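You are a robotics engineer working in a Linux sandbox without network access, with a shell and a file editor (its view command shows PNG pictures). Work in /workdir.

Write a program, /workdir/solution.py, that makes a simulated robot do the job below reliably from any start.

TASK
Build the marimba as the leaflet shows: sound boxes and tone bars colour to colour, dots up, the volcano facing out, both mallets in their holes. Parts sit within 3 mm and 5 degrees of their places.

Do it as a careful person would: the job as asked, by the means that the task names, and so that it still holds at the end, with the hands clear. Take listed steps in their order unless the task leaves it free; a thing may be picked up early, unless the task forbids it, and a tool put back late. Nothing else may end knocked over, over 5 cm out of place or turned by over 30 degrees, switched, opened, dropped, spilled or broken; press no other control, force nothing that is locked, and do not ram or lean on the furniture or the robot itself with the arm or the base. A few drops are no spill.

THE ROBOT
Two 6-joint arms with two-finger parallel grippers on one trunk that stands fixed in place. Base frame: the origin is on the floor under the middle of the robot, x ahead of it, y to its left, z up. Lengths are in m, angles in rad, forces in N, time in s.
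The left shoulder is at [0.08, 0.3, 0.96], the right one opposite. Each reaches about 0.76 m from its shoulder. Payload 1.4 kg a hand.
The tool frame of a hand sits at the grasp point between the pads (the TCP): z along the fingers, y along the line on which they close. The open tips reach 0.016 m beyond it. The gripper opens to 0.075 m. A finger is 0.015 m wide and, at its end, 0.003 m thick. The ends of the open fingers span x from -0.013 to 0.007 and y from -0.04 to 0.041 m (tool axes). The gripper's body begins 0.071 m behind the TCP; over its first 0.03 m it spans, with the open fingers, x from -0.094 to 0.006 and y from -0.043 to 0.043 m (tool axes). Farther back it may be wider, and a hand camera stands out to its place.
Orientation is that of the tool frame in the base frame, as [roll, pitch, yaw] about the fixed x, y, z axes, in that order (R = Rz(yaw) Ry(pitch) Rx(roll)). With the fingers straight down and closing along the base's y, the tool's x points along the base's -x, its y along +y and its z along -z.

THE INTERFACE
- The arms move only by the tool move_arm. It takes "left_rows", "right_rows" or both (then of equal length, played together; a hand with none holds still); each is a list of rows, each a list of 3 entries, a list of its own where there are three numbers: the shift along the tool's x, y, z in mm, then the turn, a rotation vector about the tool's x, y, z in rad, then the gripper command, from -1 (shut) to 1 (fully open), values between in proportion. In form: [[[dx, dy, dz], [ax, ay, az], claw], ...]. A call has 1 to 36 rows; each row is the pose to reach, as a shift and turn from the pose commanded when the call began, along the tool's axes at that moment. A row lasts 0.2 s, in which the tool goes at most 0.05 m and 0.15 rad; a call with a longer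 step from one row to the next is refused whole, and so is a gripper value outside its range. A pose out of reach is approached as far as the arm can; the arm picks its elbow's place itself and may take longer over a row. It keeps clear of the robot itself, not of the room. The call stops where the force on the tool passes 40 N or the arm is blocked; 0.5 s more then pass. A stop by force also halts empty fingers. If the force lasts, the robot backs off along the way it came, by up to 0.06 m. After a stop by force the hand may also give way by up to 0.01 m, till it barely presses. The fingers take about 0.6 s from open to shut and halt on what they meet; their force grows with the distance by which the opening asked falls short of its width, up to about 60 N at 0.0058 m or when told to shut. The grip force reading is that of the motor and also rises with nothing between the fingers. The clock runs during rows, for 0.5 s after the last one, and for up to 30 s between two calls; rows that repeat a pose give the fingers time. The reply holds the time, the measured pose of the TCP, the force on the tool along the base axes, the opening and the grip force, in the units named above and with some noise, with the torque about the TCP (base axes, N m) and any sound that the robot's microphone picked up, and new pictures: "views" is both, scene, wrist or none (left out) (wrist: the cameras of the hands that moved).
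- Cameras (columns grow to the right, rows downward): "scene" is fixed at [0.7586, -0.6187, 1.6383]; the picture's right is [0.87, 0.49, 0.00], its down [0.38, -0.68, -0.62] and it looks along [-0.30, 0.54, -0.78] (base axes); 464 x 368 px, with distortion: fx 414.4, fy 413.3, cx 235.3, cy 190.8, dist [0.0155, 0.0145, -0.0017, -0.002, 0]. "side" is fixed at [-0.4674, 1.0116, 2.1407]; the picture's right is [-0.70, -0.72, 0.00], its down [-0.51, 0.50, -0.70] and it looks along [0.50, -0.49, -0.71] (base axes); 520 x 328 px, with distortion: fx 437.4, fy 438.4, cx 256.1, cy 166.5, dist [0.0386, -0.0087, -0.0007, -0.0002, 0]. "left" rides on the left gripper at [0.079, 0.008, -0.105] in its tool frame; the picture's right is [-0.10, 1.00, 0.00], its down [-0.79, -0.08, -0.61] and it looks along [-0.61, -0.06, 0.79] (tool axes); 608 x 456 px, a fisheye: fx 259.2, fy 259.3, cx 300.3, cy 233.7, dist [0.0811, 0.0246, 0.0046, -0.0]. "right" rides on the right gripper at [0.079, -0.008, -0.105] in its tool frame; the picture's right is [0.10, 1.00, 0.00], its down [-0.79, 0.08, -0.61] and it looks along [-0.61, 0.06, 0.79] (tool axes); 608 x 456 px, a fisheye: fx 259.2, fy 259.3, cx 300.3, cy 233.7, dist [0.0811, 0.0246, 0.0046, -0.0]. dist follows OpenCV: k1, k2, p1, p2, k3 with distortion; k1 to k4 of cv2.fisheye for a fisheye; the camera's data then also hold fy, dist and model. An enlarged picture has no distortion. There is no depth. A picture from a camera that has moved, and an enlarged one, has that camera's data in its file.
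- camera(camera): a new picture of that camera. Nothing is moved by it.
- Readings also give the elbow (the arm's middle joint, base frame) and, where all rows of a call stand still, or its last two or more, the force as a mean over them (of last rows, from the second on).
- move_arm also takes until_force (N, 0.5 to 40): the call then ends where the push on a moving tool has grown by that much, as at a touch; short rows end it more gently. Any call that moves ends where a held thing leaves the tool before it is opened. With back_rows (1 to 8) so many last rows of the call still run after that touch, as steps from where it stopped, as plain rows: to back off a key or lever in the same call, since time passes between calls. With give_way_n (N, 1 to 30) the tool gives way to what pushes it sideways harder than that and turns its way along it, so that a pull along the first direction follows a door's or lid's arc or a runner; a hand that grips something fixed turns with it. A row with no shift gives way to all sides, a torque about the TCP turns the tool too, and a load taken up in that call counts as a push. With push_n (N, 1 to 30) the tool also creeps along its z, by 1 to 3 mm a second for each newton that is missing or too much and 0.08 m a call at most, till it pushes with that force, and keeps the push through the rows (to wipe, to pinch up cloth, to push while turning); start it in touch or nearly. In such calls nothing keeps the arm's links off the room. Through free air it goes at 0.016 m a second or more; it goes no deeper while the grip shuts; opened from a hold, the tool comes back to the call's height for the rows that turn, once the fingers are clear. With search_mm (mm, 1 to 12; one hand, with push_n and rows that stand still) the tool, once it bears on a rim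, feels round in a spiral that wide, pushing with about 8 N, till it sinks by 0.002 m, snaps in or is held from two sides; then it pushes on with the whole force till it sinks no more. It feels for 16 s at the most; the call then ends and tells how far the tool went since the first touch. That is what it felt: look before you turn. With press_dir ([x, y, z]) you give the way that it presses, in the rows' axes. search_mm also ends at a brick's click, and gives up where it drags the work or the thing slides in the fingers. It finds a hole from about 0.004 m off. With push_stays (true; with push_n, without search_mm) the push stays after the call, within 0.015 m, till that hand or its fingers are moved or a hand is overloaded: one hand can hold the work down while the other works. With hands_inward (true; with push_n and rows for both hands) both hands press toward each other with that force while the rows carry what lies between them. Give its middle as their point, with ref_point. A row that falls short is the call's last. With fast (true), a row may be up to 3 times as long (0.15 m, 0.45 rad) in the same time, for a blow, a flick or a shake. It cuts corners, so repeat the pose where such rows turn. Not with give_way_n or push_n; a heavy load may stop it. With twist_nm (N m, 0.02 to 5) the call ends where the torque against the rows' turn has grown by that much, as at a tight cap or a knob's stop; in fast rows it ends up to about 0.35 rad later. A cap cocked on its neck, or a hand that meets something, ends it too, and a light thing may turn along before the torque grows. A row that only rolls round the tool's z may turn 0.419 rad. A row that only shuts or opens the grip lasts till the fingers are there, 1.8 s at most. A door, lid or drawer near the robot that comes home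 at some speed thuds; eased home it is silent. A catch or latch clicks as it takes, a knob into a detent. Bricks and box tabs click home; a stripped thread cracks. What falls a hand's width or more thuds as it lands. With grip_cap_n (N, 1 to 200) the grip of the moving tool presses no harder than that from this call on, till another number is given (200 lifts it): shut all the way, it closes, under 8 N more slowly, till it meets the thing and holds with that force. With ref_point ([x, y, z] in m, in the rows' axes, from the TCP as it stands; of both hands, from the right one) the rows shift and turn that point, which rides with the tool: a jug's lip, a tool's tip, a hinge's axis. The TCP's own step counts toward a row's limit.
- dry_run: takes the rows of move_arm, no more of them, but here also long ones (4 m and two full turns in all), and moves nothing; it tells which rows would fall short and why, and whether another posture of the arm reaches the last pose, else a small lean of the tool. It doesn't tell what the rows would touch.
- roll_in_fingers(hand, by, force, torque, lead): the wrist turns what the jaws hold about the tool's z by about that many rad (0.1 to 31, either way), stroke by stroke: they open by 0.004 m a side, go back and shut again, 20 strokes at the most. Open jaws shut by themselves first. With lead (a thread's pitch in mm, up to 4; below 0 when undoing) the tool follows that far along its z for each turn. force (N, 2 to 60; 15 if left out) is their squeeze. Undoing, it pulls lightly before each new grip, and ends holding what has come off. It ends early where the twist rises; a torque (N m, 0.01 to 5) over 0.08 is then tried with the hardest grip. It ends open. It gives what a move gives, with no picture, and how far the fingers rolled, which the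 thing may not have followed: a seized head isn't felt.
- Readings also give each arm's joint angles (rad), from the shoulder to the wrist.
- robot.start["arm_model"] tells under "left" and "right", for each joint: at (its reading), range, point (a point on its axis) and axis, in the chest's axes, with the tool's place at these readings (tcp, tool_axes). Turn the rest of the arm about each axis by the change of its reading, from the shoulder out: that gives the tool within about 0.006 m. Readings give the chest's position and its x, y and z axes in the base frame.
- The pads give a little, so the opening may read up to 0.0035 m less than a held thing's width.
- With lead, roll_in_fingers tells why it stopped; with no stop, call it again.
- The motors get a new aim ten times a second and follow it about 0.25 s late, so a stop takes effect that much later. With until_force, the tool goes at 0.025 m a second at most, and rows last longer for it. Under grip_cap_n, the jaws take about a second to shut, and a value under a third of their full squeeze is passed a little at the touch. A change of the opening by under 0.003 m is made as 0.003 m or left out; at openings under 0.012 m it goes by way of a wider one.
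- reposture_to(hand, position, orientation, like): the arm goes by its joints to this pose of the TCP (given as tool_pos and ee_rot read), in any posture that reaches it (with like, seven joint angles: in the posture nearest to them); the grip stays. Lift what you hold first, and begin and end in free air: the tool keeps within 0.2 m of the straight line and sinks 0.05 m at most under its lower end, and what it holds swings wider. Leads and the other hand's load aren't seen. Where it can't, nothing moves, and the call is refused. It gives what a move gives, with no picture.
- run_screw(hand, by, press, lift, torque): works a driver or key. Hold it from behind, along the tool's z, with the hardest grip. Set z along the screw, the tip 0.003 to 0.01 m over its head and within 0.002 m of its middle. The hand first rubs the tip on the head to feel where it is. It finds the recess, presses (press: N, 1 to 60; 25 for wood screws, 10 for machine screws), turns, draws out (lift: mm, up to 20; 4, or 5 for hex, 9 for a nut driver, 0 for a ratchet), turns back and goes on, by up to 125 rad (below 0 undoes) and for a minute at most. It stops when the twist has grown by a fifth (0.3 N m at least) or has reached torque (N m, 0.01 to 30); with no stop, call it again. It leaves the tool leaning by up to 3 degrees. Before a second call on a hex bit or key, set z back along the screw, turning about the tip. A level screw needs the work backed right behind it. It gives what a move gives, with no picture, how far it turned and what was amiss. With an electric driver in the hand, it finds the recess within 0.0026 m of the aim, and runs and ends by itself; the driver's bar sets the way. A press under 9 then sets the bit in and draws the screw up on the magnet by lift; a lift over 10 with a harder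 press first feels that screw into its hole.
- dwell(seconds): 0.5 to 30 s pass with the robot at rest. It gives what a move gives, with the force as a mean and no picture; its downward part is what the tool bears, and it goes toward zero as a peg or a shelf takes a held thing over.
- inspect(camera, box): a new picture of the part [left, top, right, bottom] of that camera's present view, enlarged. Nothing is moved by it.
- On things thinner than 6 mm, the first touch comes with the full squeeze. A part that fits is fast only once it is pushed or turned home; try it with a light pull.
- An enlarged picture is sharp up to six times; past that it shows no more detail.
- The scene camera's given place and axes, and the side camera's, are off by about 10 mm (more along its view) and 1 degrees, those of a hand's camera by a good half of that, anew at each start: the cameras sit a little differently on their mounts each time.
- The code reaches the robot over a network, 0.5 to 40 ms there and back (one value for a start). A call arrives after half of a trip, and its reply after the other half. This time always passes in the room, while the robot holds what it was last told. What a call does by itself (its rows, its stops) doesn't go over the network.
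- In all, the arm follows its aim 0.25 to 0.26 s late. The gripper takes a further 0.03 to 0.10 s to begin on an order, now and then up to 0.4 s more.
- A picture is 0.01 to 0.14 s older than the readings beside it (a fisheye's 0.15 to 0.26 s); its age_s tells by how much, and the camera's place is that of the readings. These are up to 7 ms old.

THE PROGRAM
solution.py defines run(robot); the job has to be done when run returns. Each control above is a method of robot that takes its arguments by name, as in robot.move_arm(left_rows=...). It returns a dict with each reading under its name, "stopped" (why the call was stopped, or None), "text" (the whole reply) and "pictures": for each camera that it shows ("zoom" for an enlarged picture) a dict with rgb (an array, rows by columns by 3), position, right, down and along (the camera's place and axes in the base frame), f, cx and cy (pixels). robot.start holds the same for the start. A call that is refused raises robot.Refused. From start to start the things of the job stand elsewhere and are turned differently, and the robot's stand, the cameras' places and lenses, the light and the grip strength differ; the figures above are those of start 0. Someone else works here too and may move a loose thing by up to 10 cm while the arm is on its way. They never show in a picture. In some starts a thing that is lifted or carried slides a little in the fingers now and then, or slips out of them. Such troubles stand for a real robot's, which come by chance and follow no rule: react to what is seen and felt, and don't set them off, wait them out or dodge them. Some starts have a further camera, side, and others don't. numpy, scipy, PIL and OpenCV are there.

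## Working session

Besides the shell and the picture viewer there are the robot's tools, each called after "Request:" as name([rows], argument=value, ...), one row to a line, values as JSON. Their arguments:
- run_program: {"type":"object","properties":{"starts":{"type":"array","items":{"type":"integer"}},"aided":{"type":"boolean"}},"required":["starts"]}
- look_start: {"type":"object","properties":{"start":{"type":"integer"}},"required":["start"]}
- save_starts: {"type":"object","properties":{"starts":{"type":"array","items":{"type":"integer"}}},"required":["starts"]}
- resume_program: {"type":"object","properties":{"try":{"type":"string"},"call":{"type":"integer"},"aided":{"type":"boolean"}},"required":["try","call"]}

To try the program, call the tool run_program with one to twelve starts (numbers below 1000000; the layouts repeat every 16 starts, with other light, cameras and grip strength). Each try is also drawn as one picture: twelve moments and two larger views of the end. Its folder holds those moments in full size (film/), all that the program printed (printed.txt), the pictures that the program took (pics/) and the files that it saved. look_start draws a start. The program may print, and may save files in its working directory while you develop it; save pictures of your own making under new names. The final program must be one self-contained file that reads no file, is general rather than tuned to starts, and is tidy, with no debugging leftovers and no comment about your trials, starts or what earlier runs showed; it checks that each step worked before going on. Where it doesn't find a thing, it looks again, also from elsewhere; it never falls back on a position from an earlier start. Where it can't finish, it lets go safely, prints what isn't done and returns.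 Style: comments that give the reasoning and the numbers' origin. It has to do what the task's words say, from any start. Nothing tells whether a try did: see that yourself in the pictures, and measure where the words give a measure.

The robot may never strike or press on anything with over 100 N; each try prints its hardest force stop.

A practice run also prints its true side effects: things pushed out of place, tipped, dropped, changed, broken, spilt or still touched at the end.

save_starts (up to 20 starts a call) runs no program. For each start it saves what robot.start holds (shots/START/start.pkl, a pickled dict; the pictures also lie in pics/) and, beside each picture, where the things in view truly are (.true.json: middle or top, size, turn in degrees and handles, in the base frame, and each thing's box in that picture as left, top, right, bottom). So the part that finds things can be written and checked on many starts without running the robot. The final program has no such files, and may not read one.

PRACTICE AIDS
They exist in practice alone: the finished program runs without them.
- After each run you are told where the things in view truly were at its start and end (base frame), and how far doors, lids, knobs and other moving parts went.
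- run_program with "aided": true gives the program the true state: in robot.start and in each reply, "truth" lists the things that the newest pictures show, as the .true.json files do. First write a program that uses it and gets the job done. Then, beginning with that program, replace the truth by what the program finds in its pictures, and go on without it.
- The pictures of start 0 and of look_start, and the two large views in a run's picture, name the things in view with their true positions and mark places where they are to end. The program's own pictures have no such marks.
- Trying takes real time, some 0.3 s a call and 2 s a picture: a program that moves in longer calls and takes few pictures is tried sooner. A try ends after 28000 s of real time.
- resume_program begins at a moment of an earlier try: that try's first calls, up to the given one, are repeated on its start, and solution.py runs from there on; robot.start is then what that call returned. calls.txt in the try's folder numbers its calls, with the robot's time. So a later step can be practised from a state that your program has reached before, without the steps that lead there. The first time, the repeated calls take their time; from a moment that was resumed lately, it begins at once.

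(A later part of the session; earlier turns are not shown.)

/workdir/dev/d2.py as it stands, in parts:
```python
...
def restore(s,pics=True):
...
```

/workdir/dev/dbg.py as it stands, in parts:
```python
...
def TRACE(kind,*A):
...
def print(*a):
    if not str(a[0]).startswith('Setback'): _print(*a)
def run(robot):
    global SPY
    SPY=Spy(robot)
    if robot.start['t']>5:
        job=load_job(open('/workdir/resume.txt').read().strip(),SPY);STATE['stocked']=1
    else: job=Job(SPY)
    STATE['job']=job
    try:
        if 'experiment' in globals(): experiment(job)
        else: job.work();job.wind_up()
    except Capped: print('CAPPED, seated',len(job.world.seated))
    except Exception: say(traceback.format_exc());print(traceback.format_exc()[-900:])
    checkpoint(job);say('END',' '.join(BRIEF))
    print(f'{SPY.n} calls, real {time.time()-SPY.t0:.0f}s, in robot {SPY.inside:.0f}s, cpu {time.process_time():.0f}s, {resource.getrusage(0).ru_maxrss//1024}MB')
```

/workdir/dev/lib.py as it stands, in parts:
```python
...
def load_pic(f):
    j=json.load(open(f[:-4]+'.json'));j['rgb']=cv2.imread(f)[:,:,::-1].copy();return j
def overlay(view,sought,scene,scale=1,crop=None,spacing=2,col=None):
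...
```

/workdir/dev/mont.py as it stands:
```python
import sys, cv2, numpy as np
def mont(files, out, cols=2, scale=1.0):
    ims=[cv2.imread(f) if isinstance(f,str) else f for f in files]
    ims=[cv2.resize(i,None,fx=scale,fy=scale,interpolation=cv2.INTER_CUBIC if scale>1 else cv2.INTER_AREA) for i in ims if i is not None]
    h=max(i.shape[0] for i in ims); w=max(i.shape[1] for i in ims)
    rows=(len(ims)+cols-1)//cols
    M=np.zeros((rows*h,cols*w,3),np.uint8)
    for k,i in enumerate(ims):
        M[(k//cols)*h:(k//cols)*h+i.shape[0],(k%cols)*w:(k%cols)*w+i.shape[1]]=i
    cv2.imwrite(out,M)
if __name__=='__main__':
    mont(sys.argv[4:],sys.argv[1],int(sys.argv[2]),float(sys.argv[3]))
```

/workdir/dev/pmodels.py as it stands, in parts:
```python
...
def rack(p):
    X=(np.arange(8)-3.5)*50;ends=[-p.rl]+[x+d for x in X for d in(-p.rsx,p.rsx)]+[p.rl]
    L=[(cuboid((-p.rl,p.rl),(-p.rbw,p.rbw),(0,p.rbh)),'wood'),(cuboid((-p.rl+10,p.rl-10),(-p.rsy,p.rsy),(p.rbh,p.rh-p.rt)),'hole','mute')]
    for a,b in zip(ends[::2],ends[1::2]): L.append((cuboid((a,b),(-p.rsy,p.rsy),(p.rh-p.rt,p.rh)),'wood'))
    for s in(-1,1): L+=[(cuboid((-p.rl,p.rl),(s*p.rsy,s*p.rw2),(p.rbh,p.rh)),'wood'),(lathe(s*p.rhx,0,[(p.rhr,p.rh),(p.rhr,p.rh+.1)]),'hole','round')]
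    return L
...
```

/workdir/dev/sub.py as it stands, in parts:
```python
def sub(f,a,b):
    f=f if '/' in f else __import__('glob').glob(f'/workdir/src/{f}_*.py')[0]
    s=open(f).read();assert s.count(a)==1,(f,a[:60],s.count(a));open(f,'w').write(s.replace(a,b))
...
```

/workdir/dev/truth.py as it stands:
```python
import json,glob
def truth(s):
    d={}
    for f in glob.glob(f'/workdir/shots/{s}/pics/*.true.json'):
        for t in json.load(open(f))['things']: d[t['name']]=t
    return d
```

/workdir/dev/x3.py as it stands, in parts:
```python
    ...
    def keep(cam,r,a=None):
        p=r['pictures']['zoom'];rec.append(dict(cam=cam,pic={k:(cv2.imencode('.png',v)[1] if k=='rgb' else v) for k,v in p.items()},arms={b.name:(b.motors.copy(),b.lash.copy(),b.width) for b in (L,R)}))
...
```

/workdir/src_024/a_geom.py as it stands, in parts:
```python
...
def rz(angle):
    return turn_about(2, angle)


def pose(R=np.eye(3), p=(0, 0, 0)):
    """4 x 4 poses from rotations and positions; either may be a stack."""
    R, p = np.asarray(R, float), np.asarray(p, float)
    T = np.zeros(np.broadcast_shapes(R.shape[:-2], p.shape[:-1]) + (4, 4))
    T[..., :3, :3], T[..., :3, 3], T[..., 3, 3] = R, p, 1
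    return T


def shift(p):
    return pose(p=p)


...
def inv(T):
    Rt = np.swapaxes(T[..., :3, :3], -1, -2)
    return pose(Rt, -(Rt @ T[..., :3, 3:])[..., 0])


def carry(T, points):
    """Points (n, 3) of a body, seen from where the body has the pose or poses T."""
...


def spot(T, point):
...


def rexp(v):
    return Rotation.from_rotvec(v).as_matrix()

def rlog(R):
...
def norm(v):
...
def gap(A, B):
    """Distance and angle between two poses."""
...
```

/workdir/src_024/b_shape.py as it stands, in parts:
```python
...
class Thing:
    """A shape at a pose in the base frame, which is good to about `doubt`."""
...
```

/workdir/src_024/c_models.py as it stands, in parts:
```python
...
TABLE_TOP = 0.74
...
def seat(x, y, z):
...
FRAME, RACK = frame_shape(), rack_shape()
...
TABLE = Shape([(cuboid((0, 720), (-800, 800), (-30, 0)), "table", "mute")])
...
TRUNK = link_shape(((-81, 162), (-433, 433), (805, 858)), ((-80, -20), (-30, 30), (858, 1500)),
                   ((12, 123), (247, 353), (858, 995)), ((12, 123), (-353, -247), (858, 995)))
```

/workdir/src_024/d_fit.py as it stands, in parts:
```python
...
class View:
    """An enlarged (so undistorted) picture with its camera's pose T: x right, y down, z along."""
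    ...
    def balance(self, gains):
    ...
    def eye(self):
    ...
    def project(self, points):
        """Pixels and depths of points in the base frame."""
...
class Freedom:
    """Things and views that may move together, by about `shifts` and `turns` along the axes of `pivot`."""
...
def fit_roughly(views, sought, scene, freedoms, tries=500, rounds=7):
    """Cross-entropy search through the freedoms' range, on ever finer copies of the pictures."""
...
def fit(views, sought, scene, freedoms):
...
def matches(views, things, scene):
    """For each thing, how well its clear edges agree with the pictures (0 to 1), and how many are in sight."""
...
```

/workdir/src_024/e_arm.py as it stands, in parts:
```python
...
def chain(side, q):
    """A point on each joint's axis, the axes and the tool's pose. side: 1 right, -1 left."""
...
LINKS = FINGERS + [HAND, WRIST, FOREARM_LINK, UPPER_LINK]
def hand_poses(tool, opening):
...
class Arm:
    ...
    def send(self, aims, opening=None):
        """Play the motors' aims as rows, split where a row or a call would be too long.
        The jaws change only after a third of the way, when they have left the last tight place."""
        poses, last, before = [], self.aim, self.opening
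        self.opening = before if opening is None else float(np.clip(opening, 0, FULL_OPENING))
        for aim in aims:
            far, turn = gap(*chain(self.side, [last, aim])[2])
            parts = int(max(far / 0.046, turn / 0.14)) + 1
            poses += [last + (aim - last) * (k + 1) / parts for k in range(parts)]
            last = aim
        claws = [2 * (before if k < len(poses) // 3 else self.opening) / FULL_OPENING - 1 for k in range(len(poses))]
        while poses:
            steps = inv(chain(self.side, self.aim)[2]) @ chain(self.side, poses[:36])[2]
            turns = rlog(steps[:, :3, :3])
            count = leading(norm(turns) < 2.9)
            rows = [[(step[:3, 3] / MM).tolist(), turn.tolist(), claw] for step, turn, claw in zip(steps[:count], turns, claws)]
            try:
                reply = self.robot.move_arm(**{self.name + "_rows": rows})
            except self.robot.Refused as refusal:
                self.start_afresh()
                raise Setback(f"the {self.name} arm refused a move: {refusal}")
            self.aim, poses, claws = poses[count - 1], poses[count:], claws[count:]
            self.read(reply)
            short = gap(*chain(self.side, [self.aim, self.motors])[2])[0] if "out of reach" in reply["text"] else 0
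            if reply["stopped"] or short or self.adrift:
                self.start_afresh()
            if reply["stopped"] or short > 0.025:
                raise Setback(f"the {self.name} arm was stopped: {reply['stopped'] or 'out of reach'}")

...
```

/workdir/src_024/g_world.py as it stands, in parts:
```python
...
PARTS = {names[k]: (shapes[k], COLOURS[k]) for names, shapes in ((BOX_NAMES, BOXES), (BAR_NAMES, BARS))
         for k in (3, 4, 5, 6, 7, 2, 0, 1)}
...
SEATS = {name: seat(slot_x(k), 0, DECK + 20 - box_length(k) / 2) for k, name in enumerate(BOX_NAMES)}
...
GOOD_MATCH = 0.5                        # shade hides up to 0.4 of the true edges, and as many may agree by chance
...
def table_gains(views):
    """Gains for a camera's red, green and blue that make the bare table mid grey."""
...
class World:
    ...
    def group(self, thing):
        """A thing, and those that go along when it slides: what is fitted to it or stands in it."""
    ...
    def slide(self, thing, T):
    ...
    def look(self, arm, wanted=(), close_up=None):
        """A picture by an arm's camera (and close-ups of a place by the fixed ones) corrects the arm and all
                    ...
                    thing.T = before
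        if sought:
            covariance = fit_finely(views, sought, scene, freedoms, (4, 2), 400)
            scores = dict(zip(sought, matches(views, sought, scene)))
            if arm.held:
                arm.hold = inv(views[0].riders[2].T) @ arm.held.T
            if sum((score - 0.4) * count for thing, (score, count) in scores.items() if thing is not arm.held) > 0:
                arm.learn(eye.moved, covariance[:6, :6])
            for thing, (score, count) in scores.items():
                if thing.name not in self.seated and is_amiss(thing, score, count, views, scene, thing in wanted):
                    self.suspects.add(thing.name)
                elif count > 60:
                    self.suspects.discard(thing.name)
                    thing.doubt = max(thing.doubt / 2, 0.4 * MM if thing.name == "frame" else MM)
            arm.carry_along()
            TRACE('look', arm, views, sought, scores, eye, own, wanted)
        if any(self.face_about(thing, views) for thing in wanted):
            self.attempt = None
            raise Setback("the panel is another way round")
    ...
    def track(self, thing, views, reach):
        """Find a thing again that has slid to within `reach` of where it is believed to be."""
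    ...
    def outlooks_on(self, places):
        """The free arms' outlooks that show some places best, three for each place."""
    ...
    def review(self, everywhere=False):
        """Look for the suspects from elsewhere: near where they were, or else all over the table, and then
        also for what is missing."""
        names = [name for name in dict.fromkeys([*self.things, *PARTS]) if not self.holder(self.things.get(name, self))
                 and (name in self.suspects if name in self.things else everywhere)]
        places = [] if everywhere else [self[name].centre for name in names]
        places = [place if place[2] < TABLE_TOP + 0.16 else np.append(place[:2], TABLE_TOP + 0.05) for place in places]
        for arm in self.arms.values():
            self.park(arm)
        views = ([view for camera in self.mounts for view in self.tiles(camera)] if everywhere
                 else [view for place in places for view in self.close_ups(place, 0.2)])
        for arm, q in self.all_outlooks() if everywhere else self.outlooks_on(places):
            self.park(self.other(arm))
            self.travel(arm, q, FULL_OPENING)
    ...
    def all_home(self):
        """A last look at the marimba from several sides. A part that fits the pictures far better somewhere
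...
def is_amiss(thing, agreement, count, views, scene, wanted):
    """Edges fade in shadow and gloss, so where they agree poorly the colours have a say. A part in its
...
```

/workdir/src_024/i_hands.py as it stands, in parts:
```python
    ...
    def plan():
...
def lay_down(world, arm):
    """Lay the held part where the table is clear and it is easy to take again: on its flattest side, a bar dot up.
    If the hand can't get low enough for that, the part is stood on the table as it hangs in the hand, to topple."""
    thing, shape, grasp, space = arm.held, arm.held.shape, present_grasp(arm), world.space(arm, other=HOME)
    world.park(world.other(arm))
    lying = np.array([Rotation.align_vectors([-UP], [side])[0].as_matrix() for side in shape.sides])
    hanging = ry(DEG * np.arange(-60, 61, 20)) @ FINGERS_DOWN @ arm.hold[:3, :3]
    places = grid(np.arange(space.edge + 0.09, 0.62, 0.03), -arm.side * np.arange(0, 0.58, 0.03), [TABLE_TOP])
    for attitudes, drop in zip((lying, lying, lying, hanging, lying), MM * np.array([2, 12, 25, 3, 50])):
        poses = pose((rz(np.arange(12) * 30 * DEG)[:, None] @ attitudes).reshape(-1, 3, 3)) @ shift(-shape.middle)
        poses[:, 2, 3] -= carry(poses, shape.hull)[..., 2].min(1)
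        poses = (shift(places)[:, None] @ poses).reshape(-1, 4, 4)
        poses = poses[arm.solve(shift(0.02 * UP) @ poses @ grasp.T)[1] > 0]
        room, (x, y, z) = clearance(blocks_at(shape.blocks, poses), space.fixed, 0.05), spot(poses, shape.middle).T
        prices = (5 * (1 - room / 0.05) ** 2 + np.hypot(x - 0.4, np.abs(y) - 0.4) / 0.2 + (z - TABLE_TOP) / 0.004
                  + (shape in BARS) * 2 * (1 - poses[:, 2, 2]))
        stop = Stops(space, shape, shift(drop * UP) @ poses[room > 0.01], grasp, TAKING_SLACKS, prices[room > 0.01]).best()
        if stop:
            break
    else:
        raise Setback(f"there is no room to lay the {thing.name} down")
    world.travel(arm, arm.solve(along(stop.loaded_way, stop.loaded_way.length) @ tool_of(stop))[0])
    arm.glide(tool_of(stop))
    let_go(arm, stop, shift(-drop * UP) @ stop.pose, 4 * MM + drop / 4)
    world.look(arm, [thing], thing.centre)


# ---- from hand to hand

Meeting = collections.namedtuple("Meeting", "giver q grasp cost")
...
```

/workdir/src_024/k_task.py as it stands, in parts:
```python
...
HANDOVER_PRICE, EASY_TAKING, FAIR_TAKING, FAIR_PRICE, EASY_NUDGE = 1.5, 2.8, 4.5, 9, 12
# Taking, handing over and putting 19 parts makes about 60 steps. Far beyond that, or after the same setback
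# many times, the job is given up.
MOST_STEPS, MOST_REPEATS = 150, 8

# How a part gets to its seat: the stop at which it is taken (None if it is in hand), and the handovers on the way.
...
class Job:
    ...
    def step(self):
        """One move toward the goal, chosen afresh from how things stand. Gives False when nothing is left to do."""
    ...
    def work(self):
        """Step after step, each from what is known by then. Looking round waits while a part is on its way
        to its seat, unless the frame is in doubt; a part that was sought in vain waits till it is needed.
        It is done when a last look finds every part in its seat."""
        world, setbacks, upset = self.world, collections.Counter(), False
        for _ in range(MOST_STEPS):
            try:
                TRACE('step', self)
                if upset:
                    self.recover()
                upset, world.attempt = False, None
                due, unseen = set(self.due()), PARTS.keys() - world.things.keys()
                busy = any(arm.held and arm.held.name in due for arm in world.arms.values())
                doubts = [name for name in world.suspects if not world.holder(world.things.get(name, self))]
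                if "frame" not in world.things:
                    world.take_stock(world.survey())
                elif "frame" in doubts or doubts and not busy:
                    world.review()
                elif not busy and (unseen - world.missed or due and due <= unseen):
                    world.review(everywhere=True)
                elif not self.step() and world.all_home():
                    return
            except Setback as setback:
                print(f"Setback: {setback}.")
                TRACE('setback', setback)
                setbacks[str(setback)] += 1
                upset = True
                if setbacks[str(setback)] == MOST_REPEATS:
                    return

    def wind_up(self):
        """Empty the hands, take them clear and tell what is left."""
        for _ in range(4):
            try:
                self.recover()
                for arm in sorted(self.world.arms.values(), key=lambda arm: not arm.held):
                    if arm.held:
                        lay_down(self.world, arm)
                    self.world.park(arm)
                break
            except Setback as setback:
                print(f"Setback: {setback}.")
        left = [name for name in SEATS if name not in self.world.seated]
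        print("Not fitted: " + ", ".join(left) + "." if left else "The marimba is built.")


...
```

View /workdir/v/m.png

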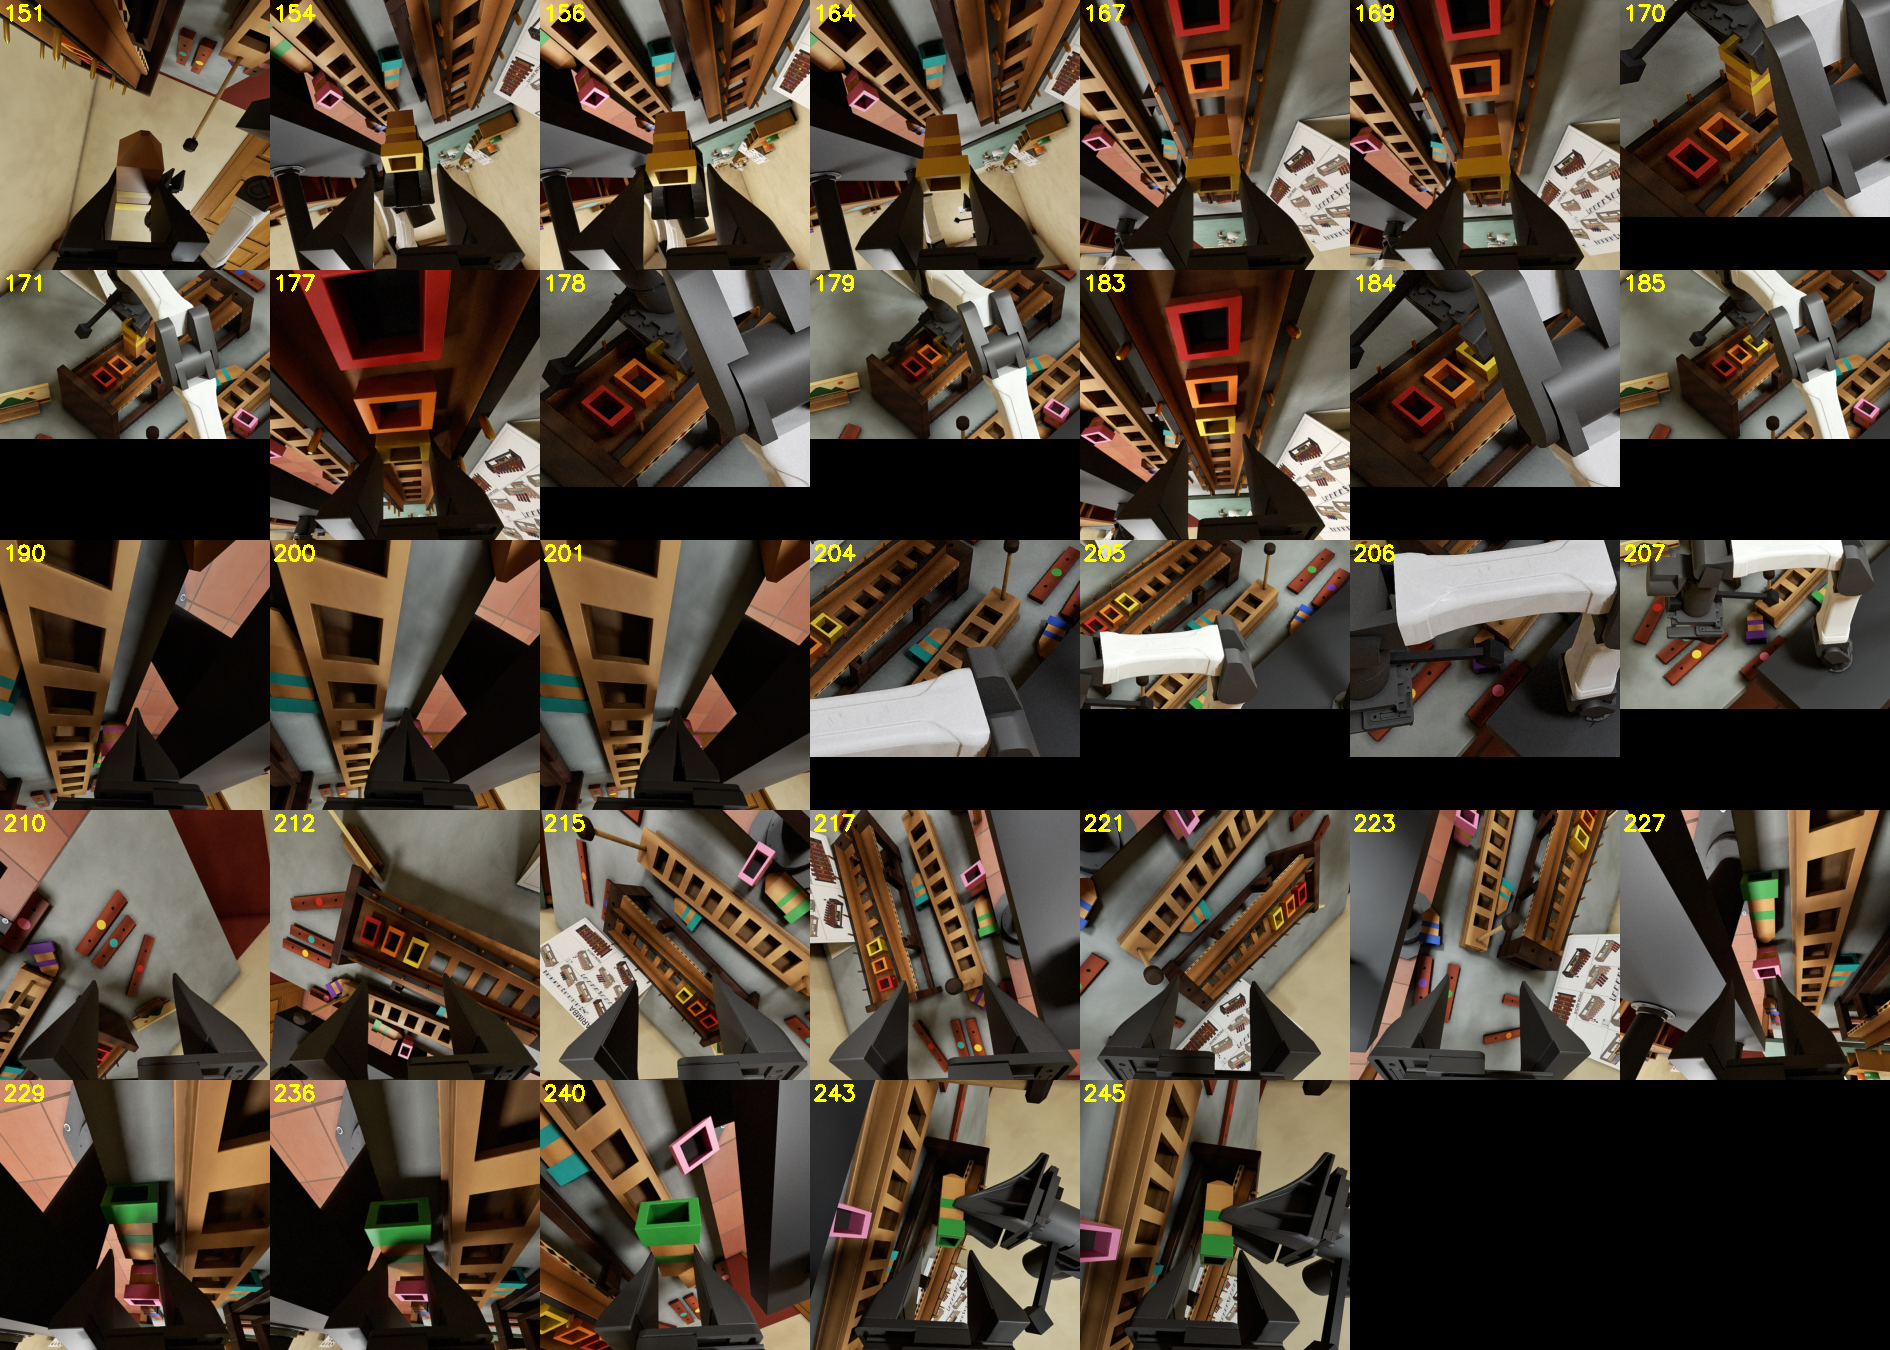

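View /workdir/v/m2.png

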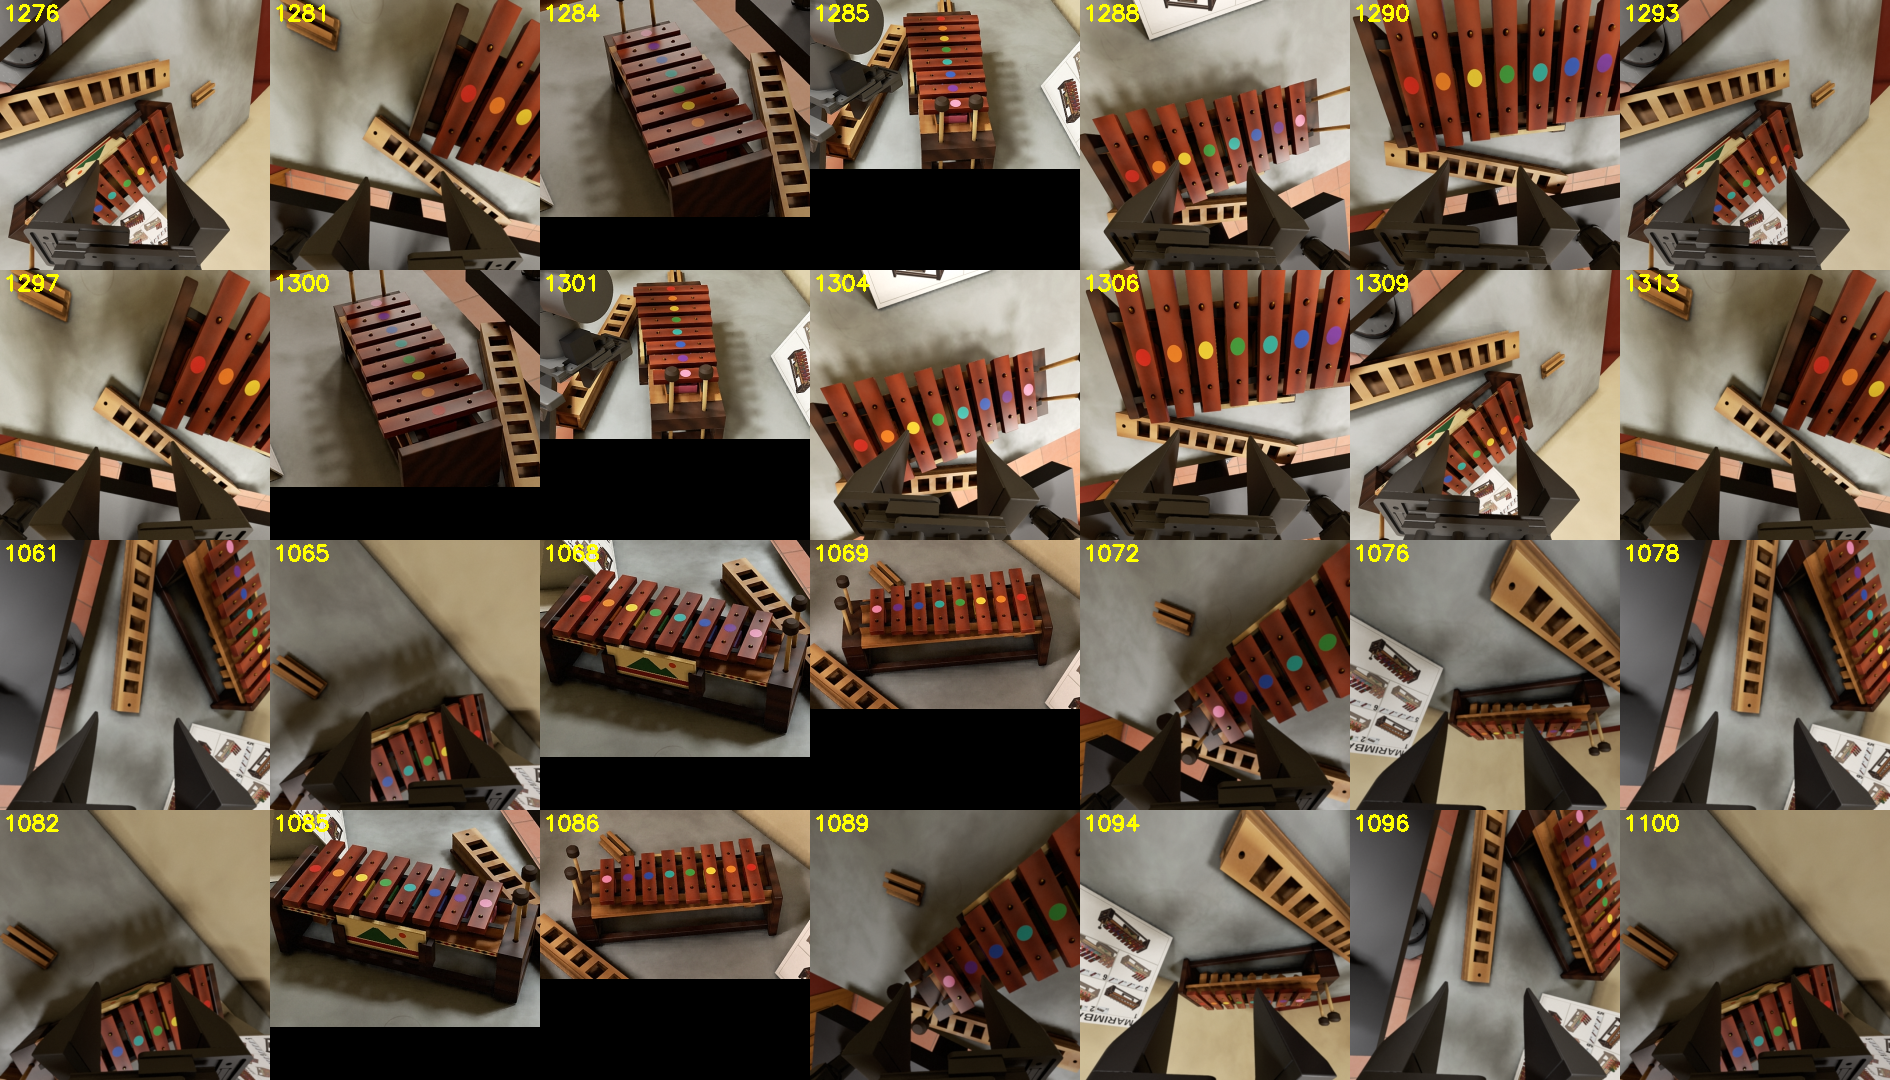

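```bash
cd /workdir; export OMP_NUM_THREADS=1; cat runs/025_start109/printed.txt; grep -h refused runs/02[45]_start*/printed.txt; cat runs/02[45]_start*/printed.txt | sed -E 's/(red|orange|yellow|green|teal|blue|purple|pink|first|second) //' | cut -c1-100 | sort | uniq -c | sort -rn; grep -n "def gap" -A6 src/a_geom.py; cat dev/d2.py; for s in 98 99 100 101 102 103 104 105 106 107; do tail -1 runs/024_start$s/calls.txt; done | tr '\n' ';'; for s in 108 109 110 111 112 113 114 115 116 117; do tail -1 runs/025_start$s/calls.txt; done | tr '\n' ';'
```

```text
Setback: from close by the teal box lies otherwise.
Setback: the purple box can't be reached.
Setback: the purple box can't be reached.
Setback: the purple box can't be reached.
Setback: the purple box can't be reached.
Setback: the purple box can't be reached.
Setback: the purple box can't be reached.
Setback: the purple box can't be reached.
Setback: the panel isn't quite where it was.
Setback: the right hand can't get at the panel.
The marimba is built.
Setback: the right arm refused a move: row 24 steps farther than a row can; nothing moved.
Setback: the right arm refused a move: row 1 steps farther than a row can; nothing moved.
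     19 The marimba is built.
     17 Setback: the frame isn't where it should be.
      8 Setback: the box isn't in sight.
      7 Setback: the box isn't where it should be.
      7 Setback: the box can't be reached.
      6 Setback: the box hardly moved.
      5 Setback: the frame hardly moved.
      5 Setback: from close by there is no room for that grasp on the box.
      5 Setback: a finger has landed on or beside the box.
      4 Setback: from close by the box lies otherwise.
      3 Setback: the fingers don't get round the box.
      3 Setback: the box isn't quite where it was.
      2 Setback: the right hand can't get at the panel.
      2 Setback: the jaws don't hold the box as planned.
      2 Setback: the fingers don't get round the bar.
      1 Setback: the stand isn't quite where it was.
      1 Setback: the right arm was stopped: out of reach.
      1 Setback: the right arm refused a move: row 24 steps farther than a row can; nothing moved.
      1 Setback: the right arm refused a move: row 1 steps farther than a row can; nothing moved.
      1 Setback: the rack isn't quite where it was.
      1 Setback: the panel isn't where it should be.
      1 Setback: the panel isn't quite where it was.
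      1 Setback: the mallet won't go in.
      1 Setback: the mallet isn't in sight.
      1 Setback: the left hand can't get at the box.
      1 Setback: the left arm was stopped: stopped in row 20 (left hand): the arm was blocked (forearm on so
      1 Setback: the box can't be put in as it lies in the hand.
      1 Setback: the bar won't go in.
      1 Setback: the bar isn't where it should be.
      1 Setback: the bar hasn't gone home.
      1 Setback: the bar hardly moved.
      1 Setback: the bar can't be put in as it lies in the hand.
      1 Setback: from close by there is no room for that grasp on the panel.
      1 Setback: from close by the bar lies otherwise.
      1 Setback: a finger has landed on or beside the bar.
      1 Not fitted: box, panel, red bar, orange bar, yellow bar, green bar, teal bar, blue bar, purple bar, 
103:def gap(A, B):
104-    """Distance and angle between two poses."""
105-    return norm(A[:3, 3] - B[:3, 3]), norm(rlog(A[:3, :3].T @ B[:3, :3]))
106-
107-
108-def blend(A, B, shares):
109-    """Poses on the straight way from A to B."""
from lib import *
import lib
def world_from(s,pics=True):
    st,rec=survey(s)
    class Rb: start=st
    w=World(Rb);return w,[w.put_arms(View(r['pic'],r['cam'],r['arms'])) for r in rec if pics]
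def report(w,s):
    t=truth(s);f=t['marimba frame'];F=pose(rz(f['yaw']*DEG),(*f['centre'][:2],.74))@shift((-.011,.002,0));G=F@inv(w['frame'].T);bad=[]
    for n,th in w.things.items():
        b=t.get(n.replace(' bar',' dotted tone bar').replace(' box',' sound box'))
        if b:
            T=G@th.T;e=norm(T[:3,3]-b['centre'])*1000;tl=np.degrees(np.arccos(np.clip(T[2,2],-1,1)))
            if e>5 or abs(tl-b['tilt'])>3.5: bad.append(f'{n} {e:.1f} tilt {tl:.0f}/{b["tilt"]}')
    d=gap(F,w['frame'].T)
    return f"gauge {d[0]*1000:.0f}mm {d[1]/DEG:.1f}deg edge {w['table'].T[0,3]-w['frame'].T[0,3]:.3f} missing {[n for n in list(PARTS)+['rack','leaflet','stand'] if n not in w.things]} {bad}"
def dump(w,s,views): pickle.dump(({n:t.T for n,t in w.things.items()},{n:(a.errors,a.doubt) for n,a in w.arms.items()},w.gains,{v.f*1e6+v.raw[::50,::50].sum():v.T for v in views}),open(f'/workdir/data/w{s}.pkl','wb'))
SH=dict(frame=FRAME,rack=RACK,table=TABLE,leaflet=LEAFLET,stand=STAND,trunk=TRUNK,**{n:p[0] for n,p in PARTS.items()})
def restore(s,pics=True):
    T,E,G,V=pickle.load(open(f'/workdir/data/w{s}.pkl','rb'));w,views=world_from(s,pics);w.gains=G;keep=[]
    for n,a in w.arms.items(): a.errors,a.doubt=E[n]
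    w.things={n:Thing(n,SH[n],t) for n,t in T.items()}
    for v in views:
        k=v.f*1e6+v.raw[::50,::50].sum()
        if k in V:
            w.put_arms(v);X=V[k]@inv(v.T);v.T=V[k];v.balance(G[v.camera]);keep.append(v)
            for r in v.riders: r.T=X@r.T
    return w,keep
def crops(w,views,names,n=4,size=300,grow=.03):
    rows=[]
    for name in names:
        t=w[name] if isinstance(name,str) else name;sc=[x for x in w.scene if x is not t]+[t];best=sorted(views,key=lambda v:-len(Edges(v,[t],sc,spacing=12)))[:n];row=[]
        for v in best:
            c,z=v.project(t.centre);h=(t.shape.radius+grow)*v.f/z;k=size/2/h;im=overlay(v,[t],sc,scale=k,spacing=6/k)
            row.append(cv2.getRectSubPix(im,(size,size),tuple(map(float,c*k))))
        rows.append(np.hstack(row))
    return np.vstack(rows)
if __name__=='__main__':
    for s in map(int,sys.argv[1:]):
        t0=time.time()
        def tr(kind,*A):
            if kind!="part": kind=="votes" and print(kind,A);return
            c,n,g,a,t,l=A
            if len(sys.argv)<3 or (a<.6 or g<.8 or (l or 0)<0) and c>2: print(f'   {c} {n} {g:.2f} {a:.2f} {l or 0:.2f}',t.centre.round(3) if t.T is not None else '',f'{time.time()-t0:.0f}')
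        lib.TRACE=tr
        w,v=world_from(s)
        try: v=w.take_stock(v)
        except Setback as e: print(s,e);continue
        print(s,len(v),f'{time.time()-t0:.0f}s',report(w,s),flush=True);dump(w,s,v)
1021 1702.5 s move_arm;982 1595.7 s move_arm;1215 1976.4 s move_arm;1217 2000.7 s move_arm;1159 1678.8 s move_arm;857 1294.1 s move_arm;967 1531.4 s move_arm;1117 1891.8 s move_arm;888 1385.7 s move_arm;958 1505.7 s move_arm;1004 1484.0 s move_arm;1544 2681.3 s move_arm;1002 1698.3 s move_arm;1137 2161.9 s move_arm;1212 1969.8 s move_arm;1255 2237.8 s move_arm;1044 1882.5 s move_arm;1059 1779.3 s move_arm;1270 1930.0 s move_arm;1192 2162.3 s move_arm;
```

View /workdir/runs/025_start109/film.png

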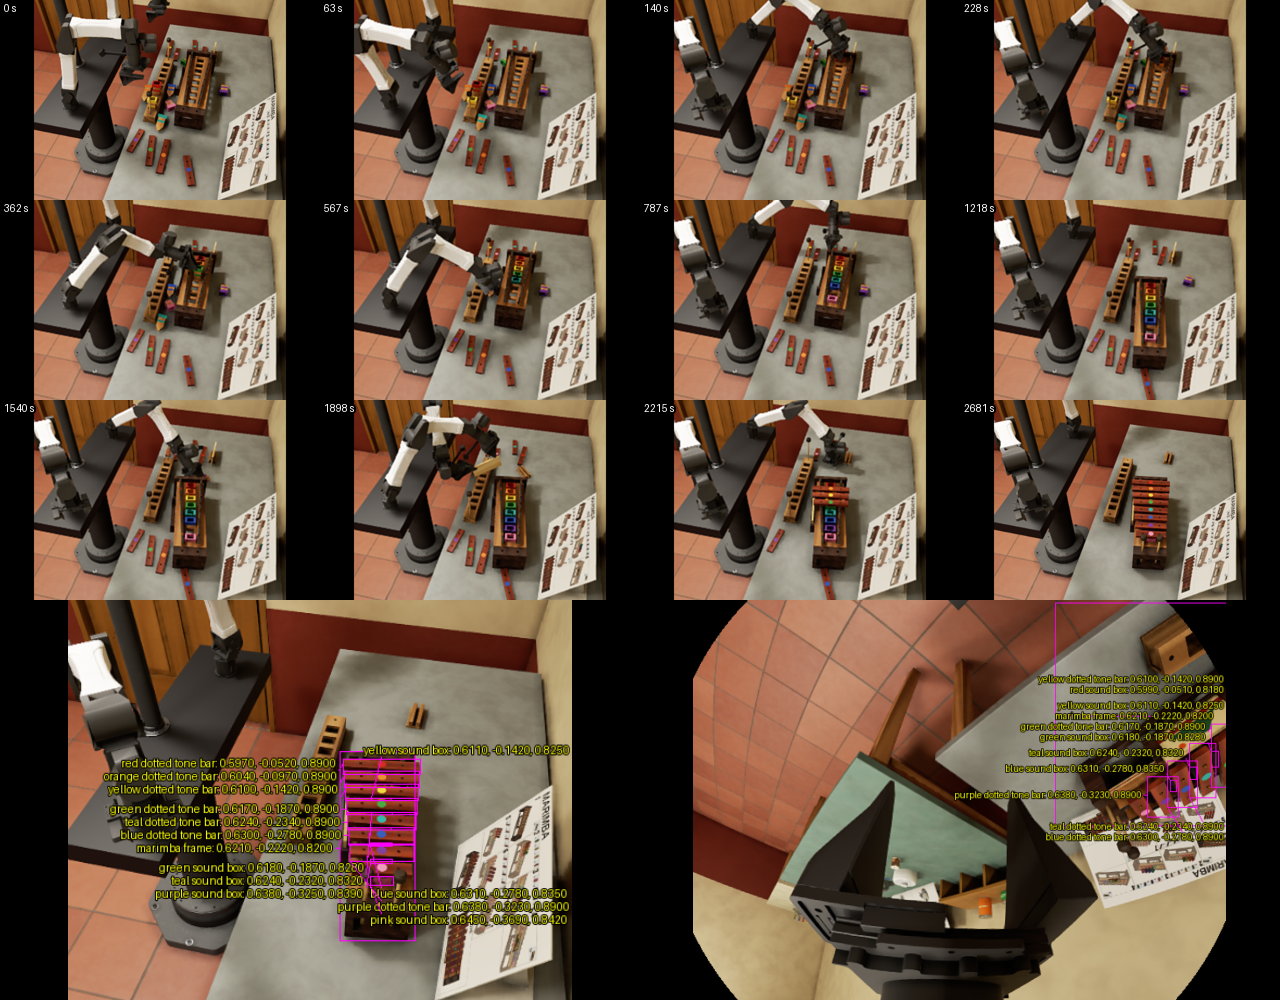

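```bash
cd /workdir; export OMP_NUM_THREADS=1; cat dev/sub.py; PYTHONPATH=dev python - <<'E'
from sub import *
sub('g','''        """Look for the suspects from elsewhere: near where they were, or else all over the table, and then
        also for what is missing."""
''','''        """Look for the suspects from elsewhere: near where they were, or else all over the table, and then
        also for what is missing. A part that stood in the rack may have been moved with it."""
        if "rack" in self.things and (everywhere or any(thing.name in self.suspects for thing in self.group(self["rack"]))):
            self.suspects.add("rack")
''')
sub('g','''            for thing, (score, count) in scores.items():
                if thing.name not in self.seated and is_amiss(thing, score, count, views, scene, thing in wanted):
''','''            # Under its parts the frame shows little and lies in deep shade, so they vouch for it where they fit well.
            support = sum((score - GOOD_MATCH) * count for thing, (score, count) in scores.items() if thing.name in self.seated)
            trusted = self.seated | ({"frame"} if support > 20 else set())
            for thing, (score, count) in scores.items():
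                if thing.name not in trusted and is_amiss(thing, score, count, views, scene, thing in wanted):
''')
sub('j','''    world.look(arm, [thing], thing.centre)
    TRACE('nudged', thing, before, plan.end)
''','''    world.look(arm, [thing], thing.centre)
    if thing.shape is RACK:         # from close by one of its slots passes for the next
        world.suspects.add(thing.name)
    TRACE('nudged', thing, before, plan.end)
''')
sub('e','''            far, turn = gap(*chain(self.side, [last, aim])[2])
            parts = int(max(far / 0.046, turn / 0.14)) + 1
            poses += [last + (aim - last) * (k + 1) / parts for k in range(parts)]
            last = aim
''','''            for parts in itertools.count(1):
                between = np.linspace(last, aim, parts + 1)
                tools = chain(self.side, between)[2]
                if all(far < 0.046 and turn < 0.14 for far, turn in map(gap, tools, tools[1:])):
                    break
            poses, last = poses + list(between[1:]), aim
''')
sub('k','''# Taking, handing over and putting 19 parts makes about 60 steps. Far beyond that, or after the same setback
# many times, the job is given up.
MOST_STEPS, MOST_REPEATS = 150, 8
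''','''# Taking, handing over and putting 19 parts makes about 60 steps. Far beyond that, or after the same setback
# many times with no more parts fitted, the job is given up.
MOST_STEPS, MOST_REPEATS = 180, 12
''')
sub('k','''        It is done when a last look finds every part in its seat."""
''','''        It is done when a last look finds every part in its seat; gives whether it came to that."""
''')
sub('k','''                elif not self.step() and world.all_home():
                    return
''','''                elif not self.step() and world.all_home():
                    return True
''')
sub('k','''                setbacks[str(setback)] += 1
                upset = True
                if setbacks[str(setback)] == MOST_REPEATS:
                    return

    def wind_up(self):
''','''                kind, upset = (str(setback), len(world.seated)), True
                setbacks[kind] += 1
                if setbacks[kind] == MOST_REPEATS:
                    break
        return False

    def wind_up(self, confirmed):
''')
sub('k','''        print("Not fitted: " + ", ".join(left) + "." if left else "The marimba is built.")
''','''        if left:
            print("Not fitted: " + ", ".join(left) + ".")
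        else:
            print("The marimba is built." if confirmed else "Every part has been fitted, but the last look didn't confirm it.")
''')
sub('k','''    job.work()
    job.wind_up()''','''    job.wind_up(job.work())''')
E
sed -i 's/else: job.work();job.wind_up()/else: job.wind_up(job.work())/' dev/dbg.py; grep -n "wind_up" dev/*.py; cat dev/lib.py | head -40
cat > dev/t_rack.py <<'E'
from d2 import *
rng=np.random.default_rng(3)
for s in map(int,sys.argv[1:]):
    w,views=restore(s);rack=w['rack'];T0=rack.T.copy();keep={n:t.T.copy() for n,t in w.things.items()};out=[]
    hand=[v for v in views if v.camera in w.arms];fixed=[v for v in views if v.camera not in w.arms]
    for case in range(4):
        for n,t in w.things.items(): t.T=keep[n].copy()
        d=[(0,0,0),(0,0,0),(.05,0,0),(rng.uniform(-.04,.04),rng.uniform(-.03,.03),rng.uniform(-.12,.12))][case]
        w.slide(rack,T0@shift((d[0],d[1],0))@pose(rz(d[2])))
        w.suspects={'rack'}
        ch=w.outlooks_on([rack.centre]);vs=[min((v for v in hand if v.camera==a.name),key=lambda v:norm(v.postures[a.name][0]-q)) for a,q in ch]
        if case==1: vs=vs+sorted(fixed,key=lambda v:norm(v.project(rack.centre)[0]-v.size/2))[:2]
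        t0=time.time();w.track(rack,vs,.11)
        out.append(f'{norm(carry(rack.T,RACK.hull)-carry(T0,RACK.hull)).max()*1000:.1f}')
    print(s,out,f'{time.time()-t0:.1f}s',flush=True)
E
cd dev; (python t_rack.py 0 1 2 3 4 5 6 7 > /tmp/a.txt 2>&1 & python t_rack.py 8 9 10 11 12 13 14 15 > /tmp/b.txt 2>&1; wait); cat /tmp/a.txt /tmp/b.txt
```

```text
def sub(f,a,b):
    f=f if '/' in f else __import__('glob').glob(f'/workdir/src/{f}_*.py')[0]
    s=open(f).read();assert s.count(a)==1,(f,a[:60],s.count(a));open(f,'w').write(s.replace(a,b))
def cut(f,a,b,new):
    "replace from the start of a up to the start of b (or the end)"
    f=f if '/' in f else __import__('glob').glob(f'/workdir/src/{f}_*.py')[0]
    s=open(f).read();assert s.count(a)==1,(f,a[:60],s.count(a));i=s.index(a);j=s.index(b,i+1) if b else len(s);open(f,'w').write(s[:i]+new+s[j:])
dev/dbg.py:95:        else: job.wind_up(job.work())
import sys,glob,json,pickle,os,time
sys.path.insert(0,'/workdir/dev')
def load_src(*names):
    for f in sorted(glob.glob('/workdir/'+os.environ.get('SRCDIR','src')+'/*.py')):
        if not names or os.path.basename(f)[0] in names: exec(compile(open(f).read(),f,'exec'),globals())
load_src(*os.environ.get('SRC',''))
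np.set_printoptions(precision=2,suppress=True,linewidth=170)
from mont import mont
from truth import truth
def load_pic(f):
    j=json.load(open(f[:-4]+'.json'));j['rgb']=cv2.imread(f)[:,:,::-1].copy();return j
def overlay(view,sought,scene,scale=1,crop=None,spacing=2,col=None):
    im=cv2.resize(view.raw[:,:,::-1],None,fx=scale,fy=scale,interpolation=cv2.INTER_CUBIC)
    e=Edges(view,sought,scene,spacing=spacing,most=9000);a=e.agreement()
    for u,s,p in zip((e.pixels+.5)*scale-.5,a,e.plain):
        c=col or ((0,255,0) if s>.5 else (255,128,0) if p else (255,0,255))
        x,y=int(round(u[0])),int(round(u[1]));im[y:y+1+(scale>1.6),x:x+1+(scale>1.6)]=c
    if crop is not None:
        uv=view.project(np.vstack([carry(t.T,t.shape.hull) for t in crop]))[0]*scale
        lo=np.maximum(uv.min(0)-15,0).astype(int);hi=(uv.max(0)+15).astype(int);im=im[lo[1]:hi[1],lo[0]:hi[0]]
    return im
def unfish(p,f=230,W=760,H=620):
    K=np.array([[p['f'],0,p['cx']],[0,p['fy'],p['cy']],[0,0,1]]);N=np.array([[f,0,W/2],[0,f,H/2+20],[0,0,1.]])
    m=cv2.fisheye.initUndistortRectifyMap(K,np.array(p['dist'],float),np.eye(3),N,(W,H),cv2.CV_32FC1)
    o=dict(p);o.update(rgb=cv2.remap(p['rgb'],*m,cv2.INTER_CUBIC,borderMode=cv2.BORDER_REPLICATE),f=f,cx=N[0,2],cy=N[1,2]);return o
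def survey(s):
    st,rec=pickle.load(open(f'/workdir/data/{s}.pkl','rb'))
    for r in rec: r['pic']['rgb']=cv2.imdecode(r['pic']['rgb'],1)
    return st,rec
0 ['0.5', '0.5', '0.5', '0.5'] 0.6s
1 ['0.4', '0.4', '0.4', '0.4'] 0.4s
2 ['0.3', '0.3', '0.3', '0.2'] 0.2s
3 ['0.2', '0.3', '8.7', '0.4'] 0.4s
4 ['0.3', '0.4', '0.3', '0.3'] 0.8s
5 ['0.4', '0.4', '0.2', '0.4'] 0.7s
6 ['0.8', '0.7', '0.8', '0.3'] 0.7s
7 ['0.6', '0.6', '0.6', '0.3'] 0.6s
8 ['0.2', '0.1', '0.2', '0.2'] 0.6s
9 ['0.2', '0.2', '0.1', '0.2'] 0.4s
10 ['0.3', '0.3', '0.3', '0.3'] 0.6s
11 ['0.2', '0.1', '0.2', '0.2'] 0.5s
12 ['0.7', '0.6', '0.7', '0.4'] 0.9s
13 ['0.1', '0.2', '0.3', '0.1'] 0.4s
14 ['0.3', '0.2', '0.2', '0.1'] 0.6s
15 ['0.3', '0.5', '0.6', '0.6'] 0.6s
```

```bash
cd /workdir/dev; export OMP_NUM_THREADS=1; cat > t_vouch.py <<'E'
from lib import *
import lib
def tr(k,*A):
    if k=='doubt': print('   doubt',A[0],np.round(A[1:],2))
lib.TRACE=tr
for s,red,purple,pics,first in ((113,(.457,.014),(.432,-.260),(1281,1276,1288,1290),(21,)),(114,(.683,-.063),(.453,.088),(1082,1072,1076,1078),(21,))):
    P=f'/workdir/runs/025_start{s}/pics/'
    d=np.subtract(purple,red);F=pose(rz(np.arctan2(d[1],d[0])),(0,0,TABLE_TOP));F[:2,3]=np.array(red)-spot(F,SEATS['red bar'][:3,3])[:2]
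    frame=Thing('frame',FRAME,F);parts=[Thing(n,PARTS[n][0],F@SEATS[n]) for n in SEATS]
    scene=[Thing("trunk",TRUNK,np.eye(4)),Thing("table",TABLE,shift((.2,0,TABLE_TOP))),frame]+parts
    st={c:load_pic(P+f'000_{c}.png') for c in('left','right')}
    ims=[]
    for n in pics:
        v=View(load_pic(P+f'{n}_zoom.png'))
        def links():
            right=v.eye[1]<-0.02 if 0 else None
            best=[]
            for sg in(1,-1):
                M=np.eye(4);M[:3,3]=(.079,.008*sg,-.105);M[:3,:3]=rexp(rlog(np.array([[-.1*sg,1,0],[-.79,-.08*sg,-.61],[-.61,-.06*sg,.79]]).T))
                best.append(v.T@inv(M))
            sg=0 if best[0][1,3]>0.0 or n in(1281,1082,1072) else 1
            return [Thing('robot',sh,T) for sh,T in zip(LINKS,hand_poses(best[sg],.075))]
        v.riders=links()
        v.balance(table_gains([v]) if n==pics[0] else G);G=table_gains([v]) if n==pics[0] else G
        for k in range(2):
            fr=Freedom([v],shift(frame.centre),.014/(1+3*k),np.array((.03,.03,.045))/(1+3*k));fit_roughly([v],[frame]+parts,scene,[fr],1500,10);fit([v],[frame]+parts,scene,[fr])
        sc=dict(zip([frame]+parts,matches([v],[frame]+parts,scene)))
        print(s,n,'frame %.2f/%d'%sc[frame],'support %.0f'%sum((a-GOOD_MATCH)*c for t,(a,c) in sc.items() if t is not frame),' '.join(f'{t.name[:2]}{t.name[-2]} {a:.2f}/{c:.0f}' for t,(a,c) in sc.items() if c>20),is_amiss(frame,*sc[frame],[v],scene,True))
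        ims.append(overlay(v,[frame]+parts,scene,spacing=4))
    mont(ims[:2],f'/workdir/v/t{s}.png',2,1)
mont([f'/workdir/v/t{s}.png' for s in(113,114)],'/workdir/v/m.png',1,1)
E
python t_vouch.py
```

```text
   doubt frame [  0.18 143.     2.13]
113 1281 frame 0.18/143 support -23 frm 0.18/143 reo 0.75/22 oro 0.05/25 rea 0.53/211 ora 0.46/187 yea 0.46/134 gra 0.41/56 False
113 1276 frame 0.70/142 support 75 frm 0.70/142 oro 0.22/21 pae 0.83/183 rea 0.60/93 ora 0.45/92 yea 0.52/78 gra 0.60/95 tea 0.57/74 bla 0.70/51 pua 0.24/24 see 0.63/29 False
   doubt frame [  0.46 134.     1.6 ]
113 1288 frame 0.46/134 support -47 frm 0.46/134 reo 0.09/22 blo 0.41/23 rea 0.49/129 ora 0.55/129 yea 0.44/155 gra 0.61/109 tea 0.18/147 bla 0.53/139 pua 0.49/132 pia 0.70/129 fie 0.09/37 see 0.54/26 False
   doubt frame [  0.42 145.     1.96]
113 1290 frame 0.42/145 support -46 frm 0.42/145 reo 0.09/29 teo 0.09/22 pae 0.91/38 rea 0.49/179 ora 0.52/174 yea 0.50/175 gra 0.56/144 tea 0.19/164 bla 0.58/162 pua 0.51/131 pia 0.25/27 False
   doubt frame [ 0.27 86.    0.44]
114 1082 frame 0.27/86 support 18 frm 0.27/86 gro 0.17/22 pae 0.69/179 rea 0.64/54 yea 0.67/53 gra 0.52/96 tea 0.37/56 bla 0.25/50 True
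   doubt frame [  0.38 151.     1.88]
114 1072 frame 0.38/151 support -22 frm 0.38/151 gro 0.70/27 teo 0.27/24 pae 0.59/31 yea 0.39/58 gra 0.48/173 tea 0.49/182 bla 0.59/107 pua 0.49/122 pia 0.48/143 fie 0.22/42 False
114 1076 frame 0.64/192 support 25 frm 0.64/192 rea 0.62/37 ora 0.60/37 yea 0.61/45 gra 0.62/32 pua 0.31/40 pia 0.46/47 fie 0.64/50 see 0.72/50 False
114 1078 frame 0.61/185 support 8 frm 0.61/185 rea 0.51/45 ora 0.33/55 yea 0.57/54 gra 0.69/58 tea 0.58/70 bla 0.49/49 pua 0.40/68 pia 0.58/45 False
```

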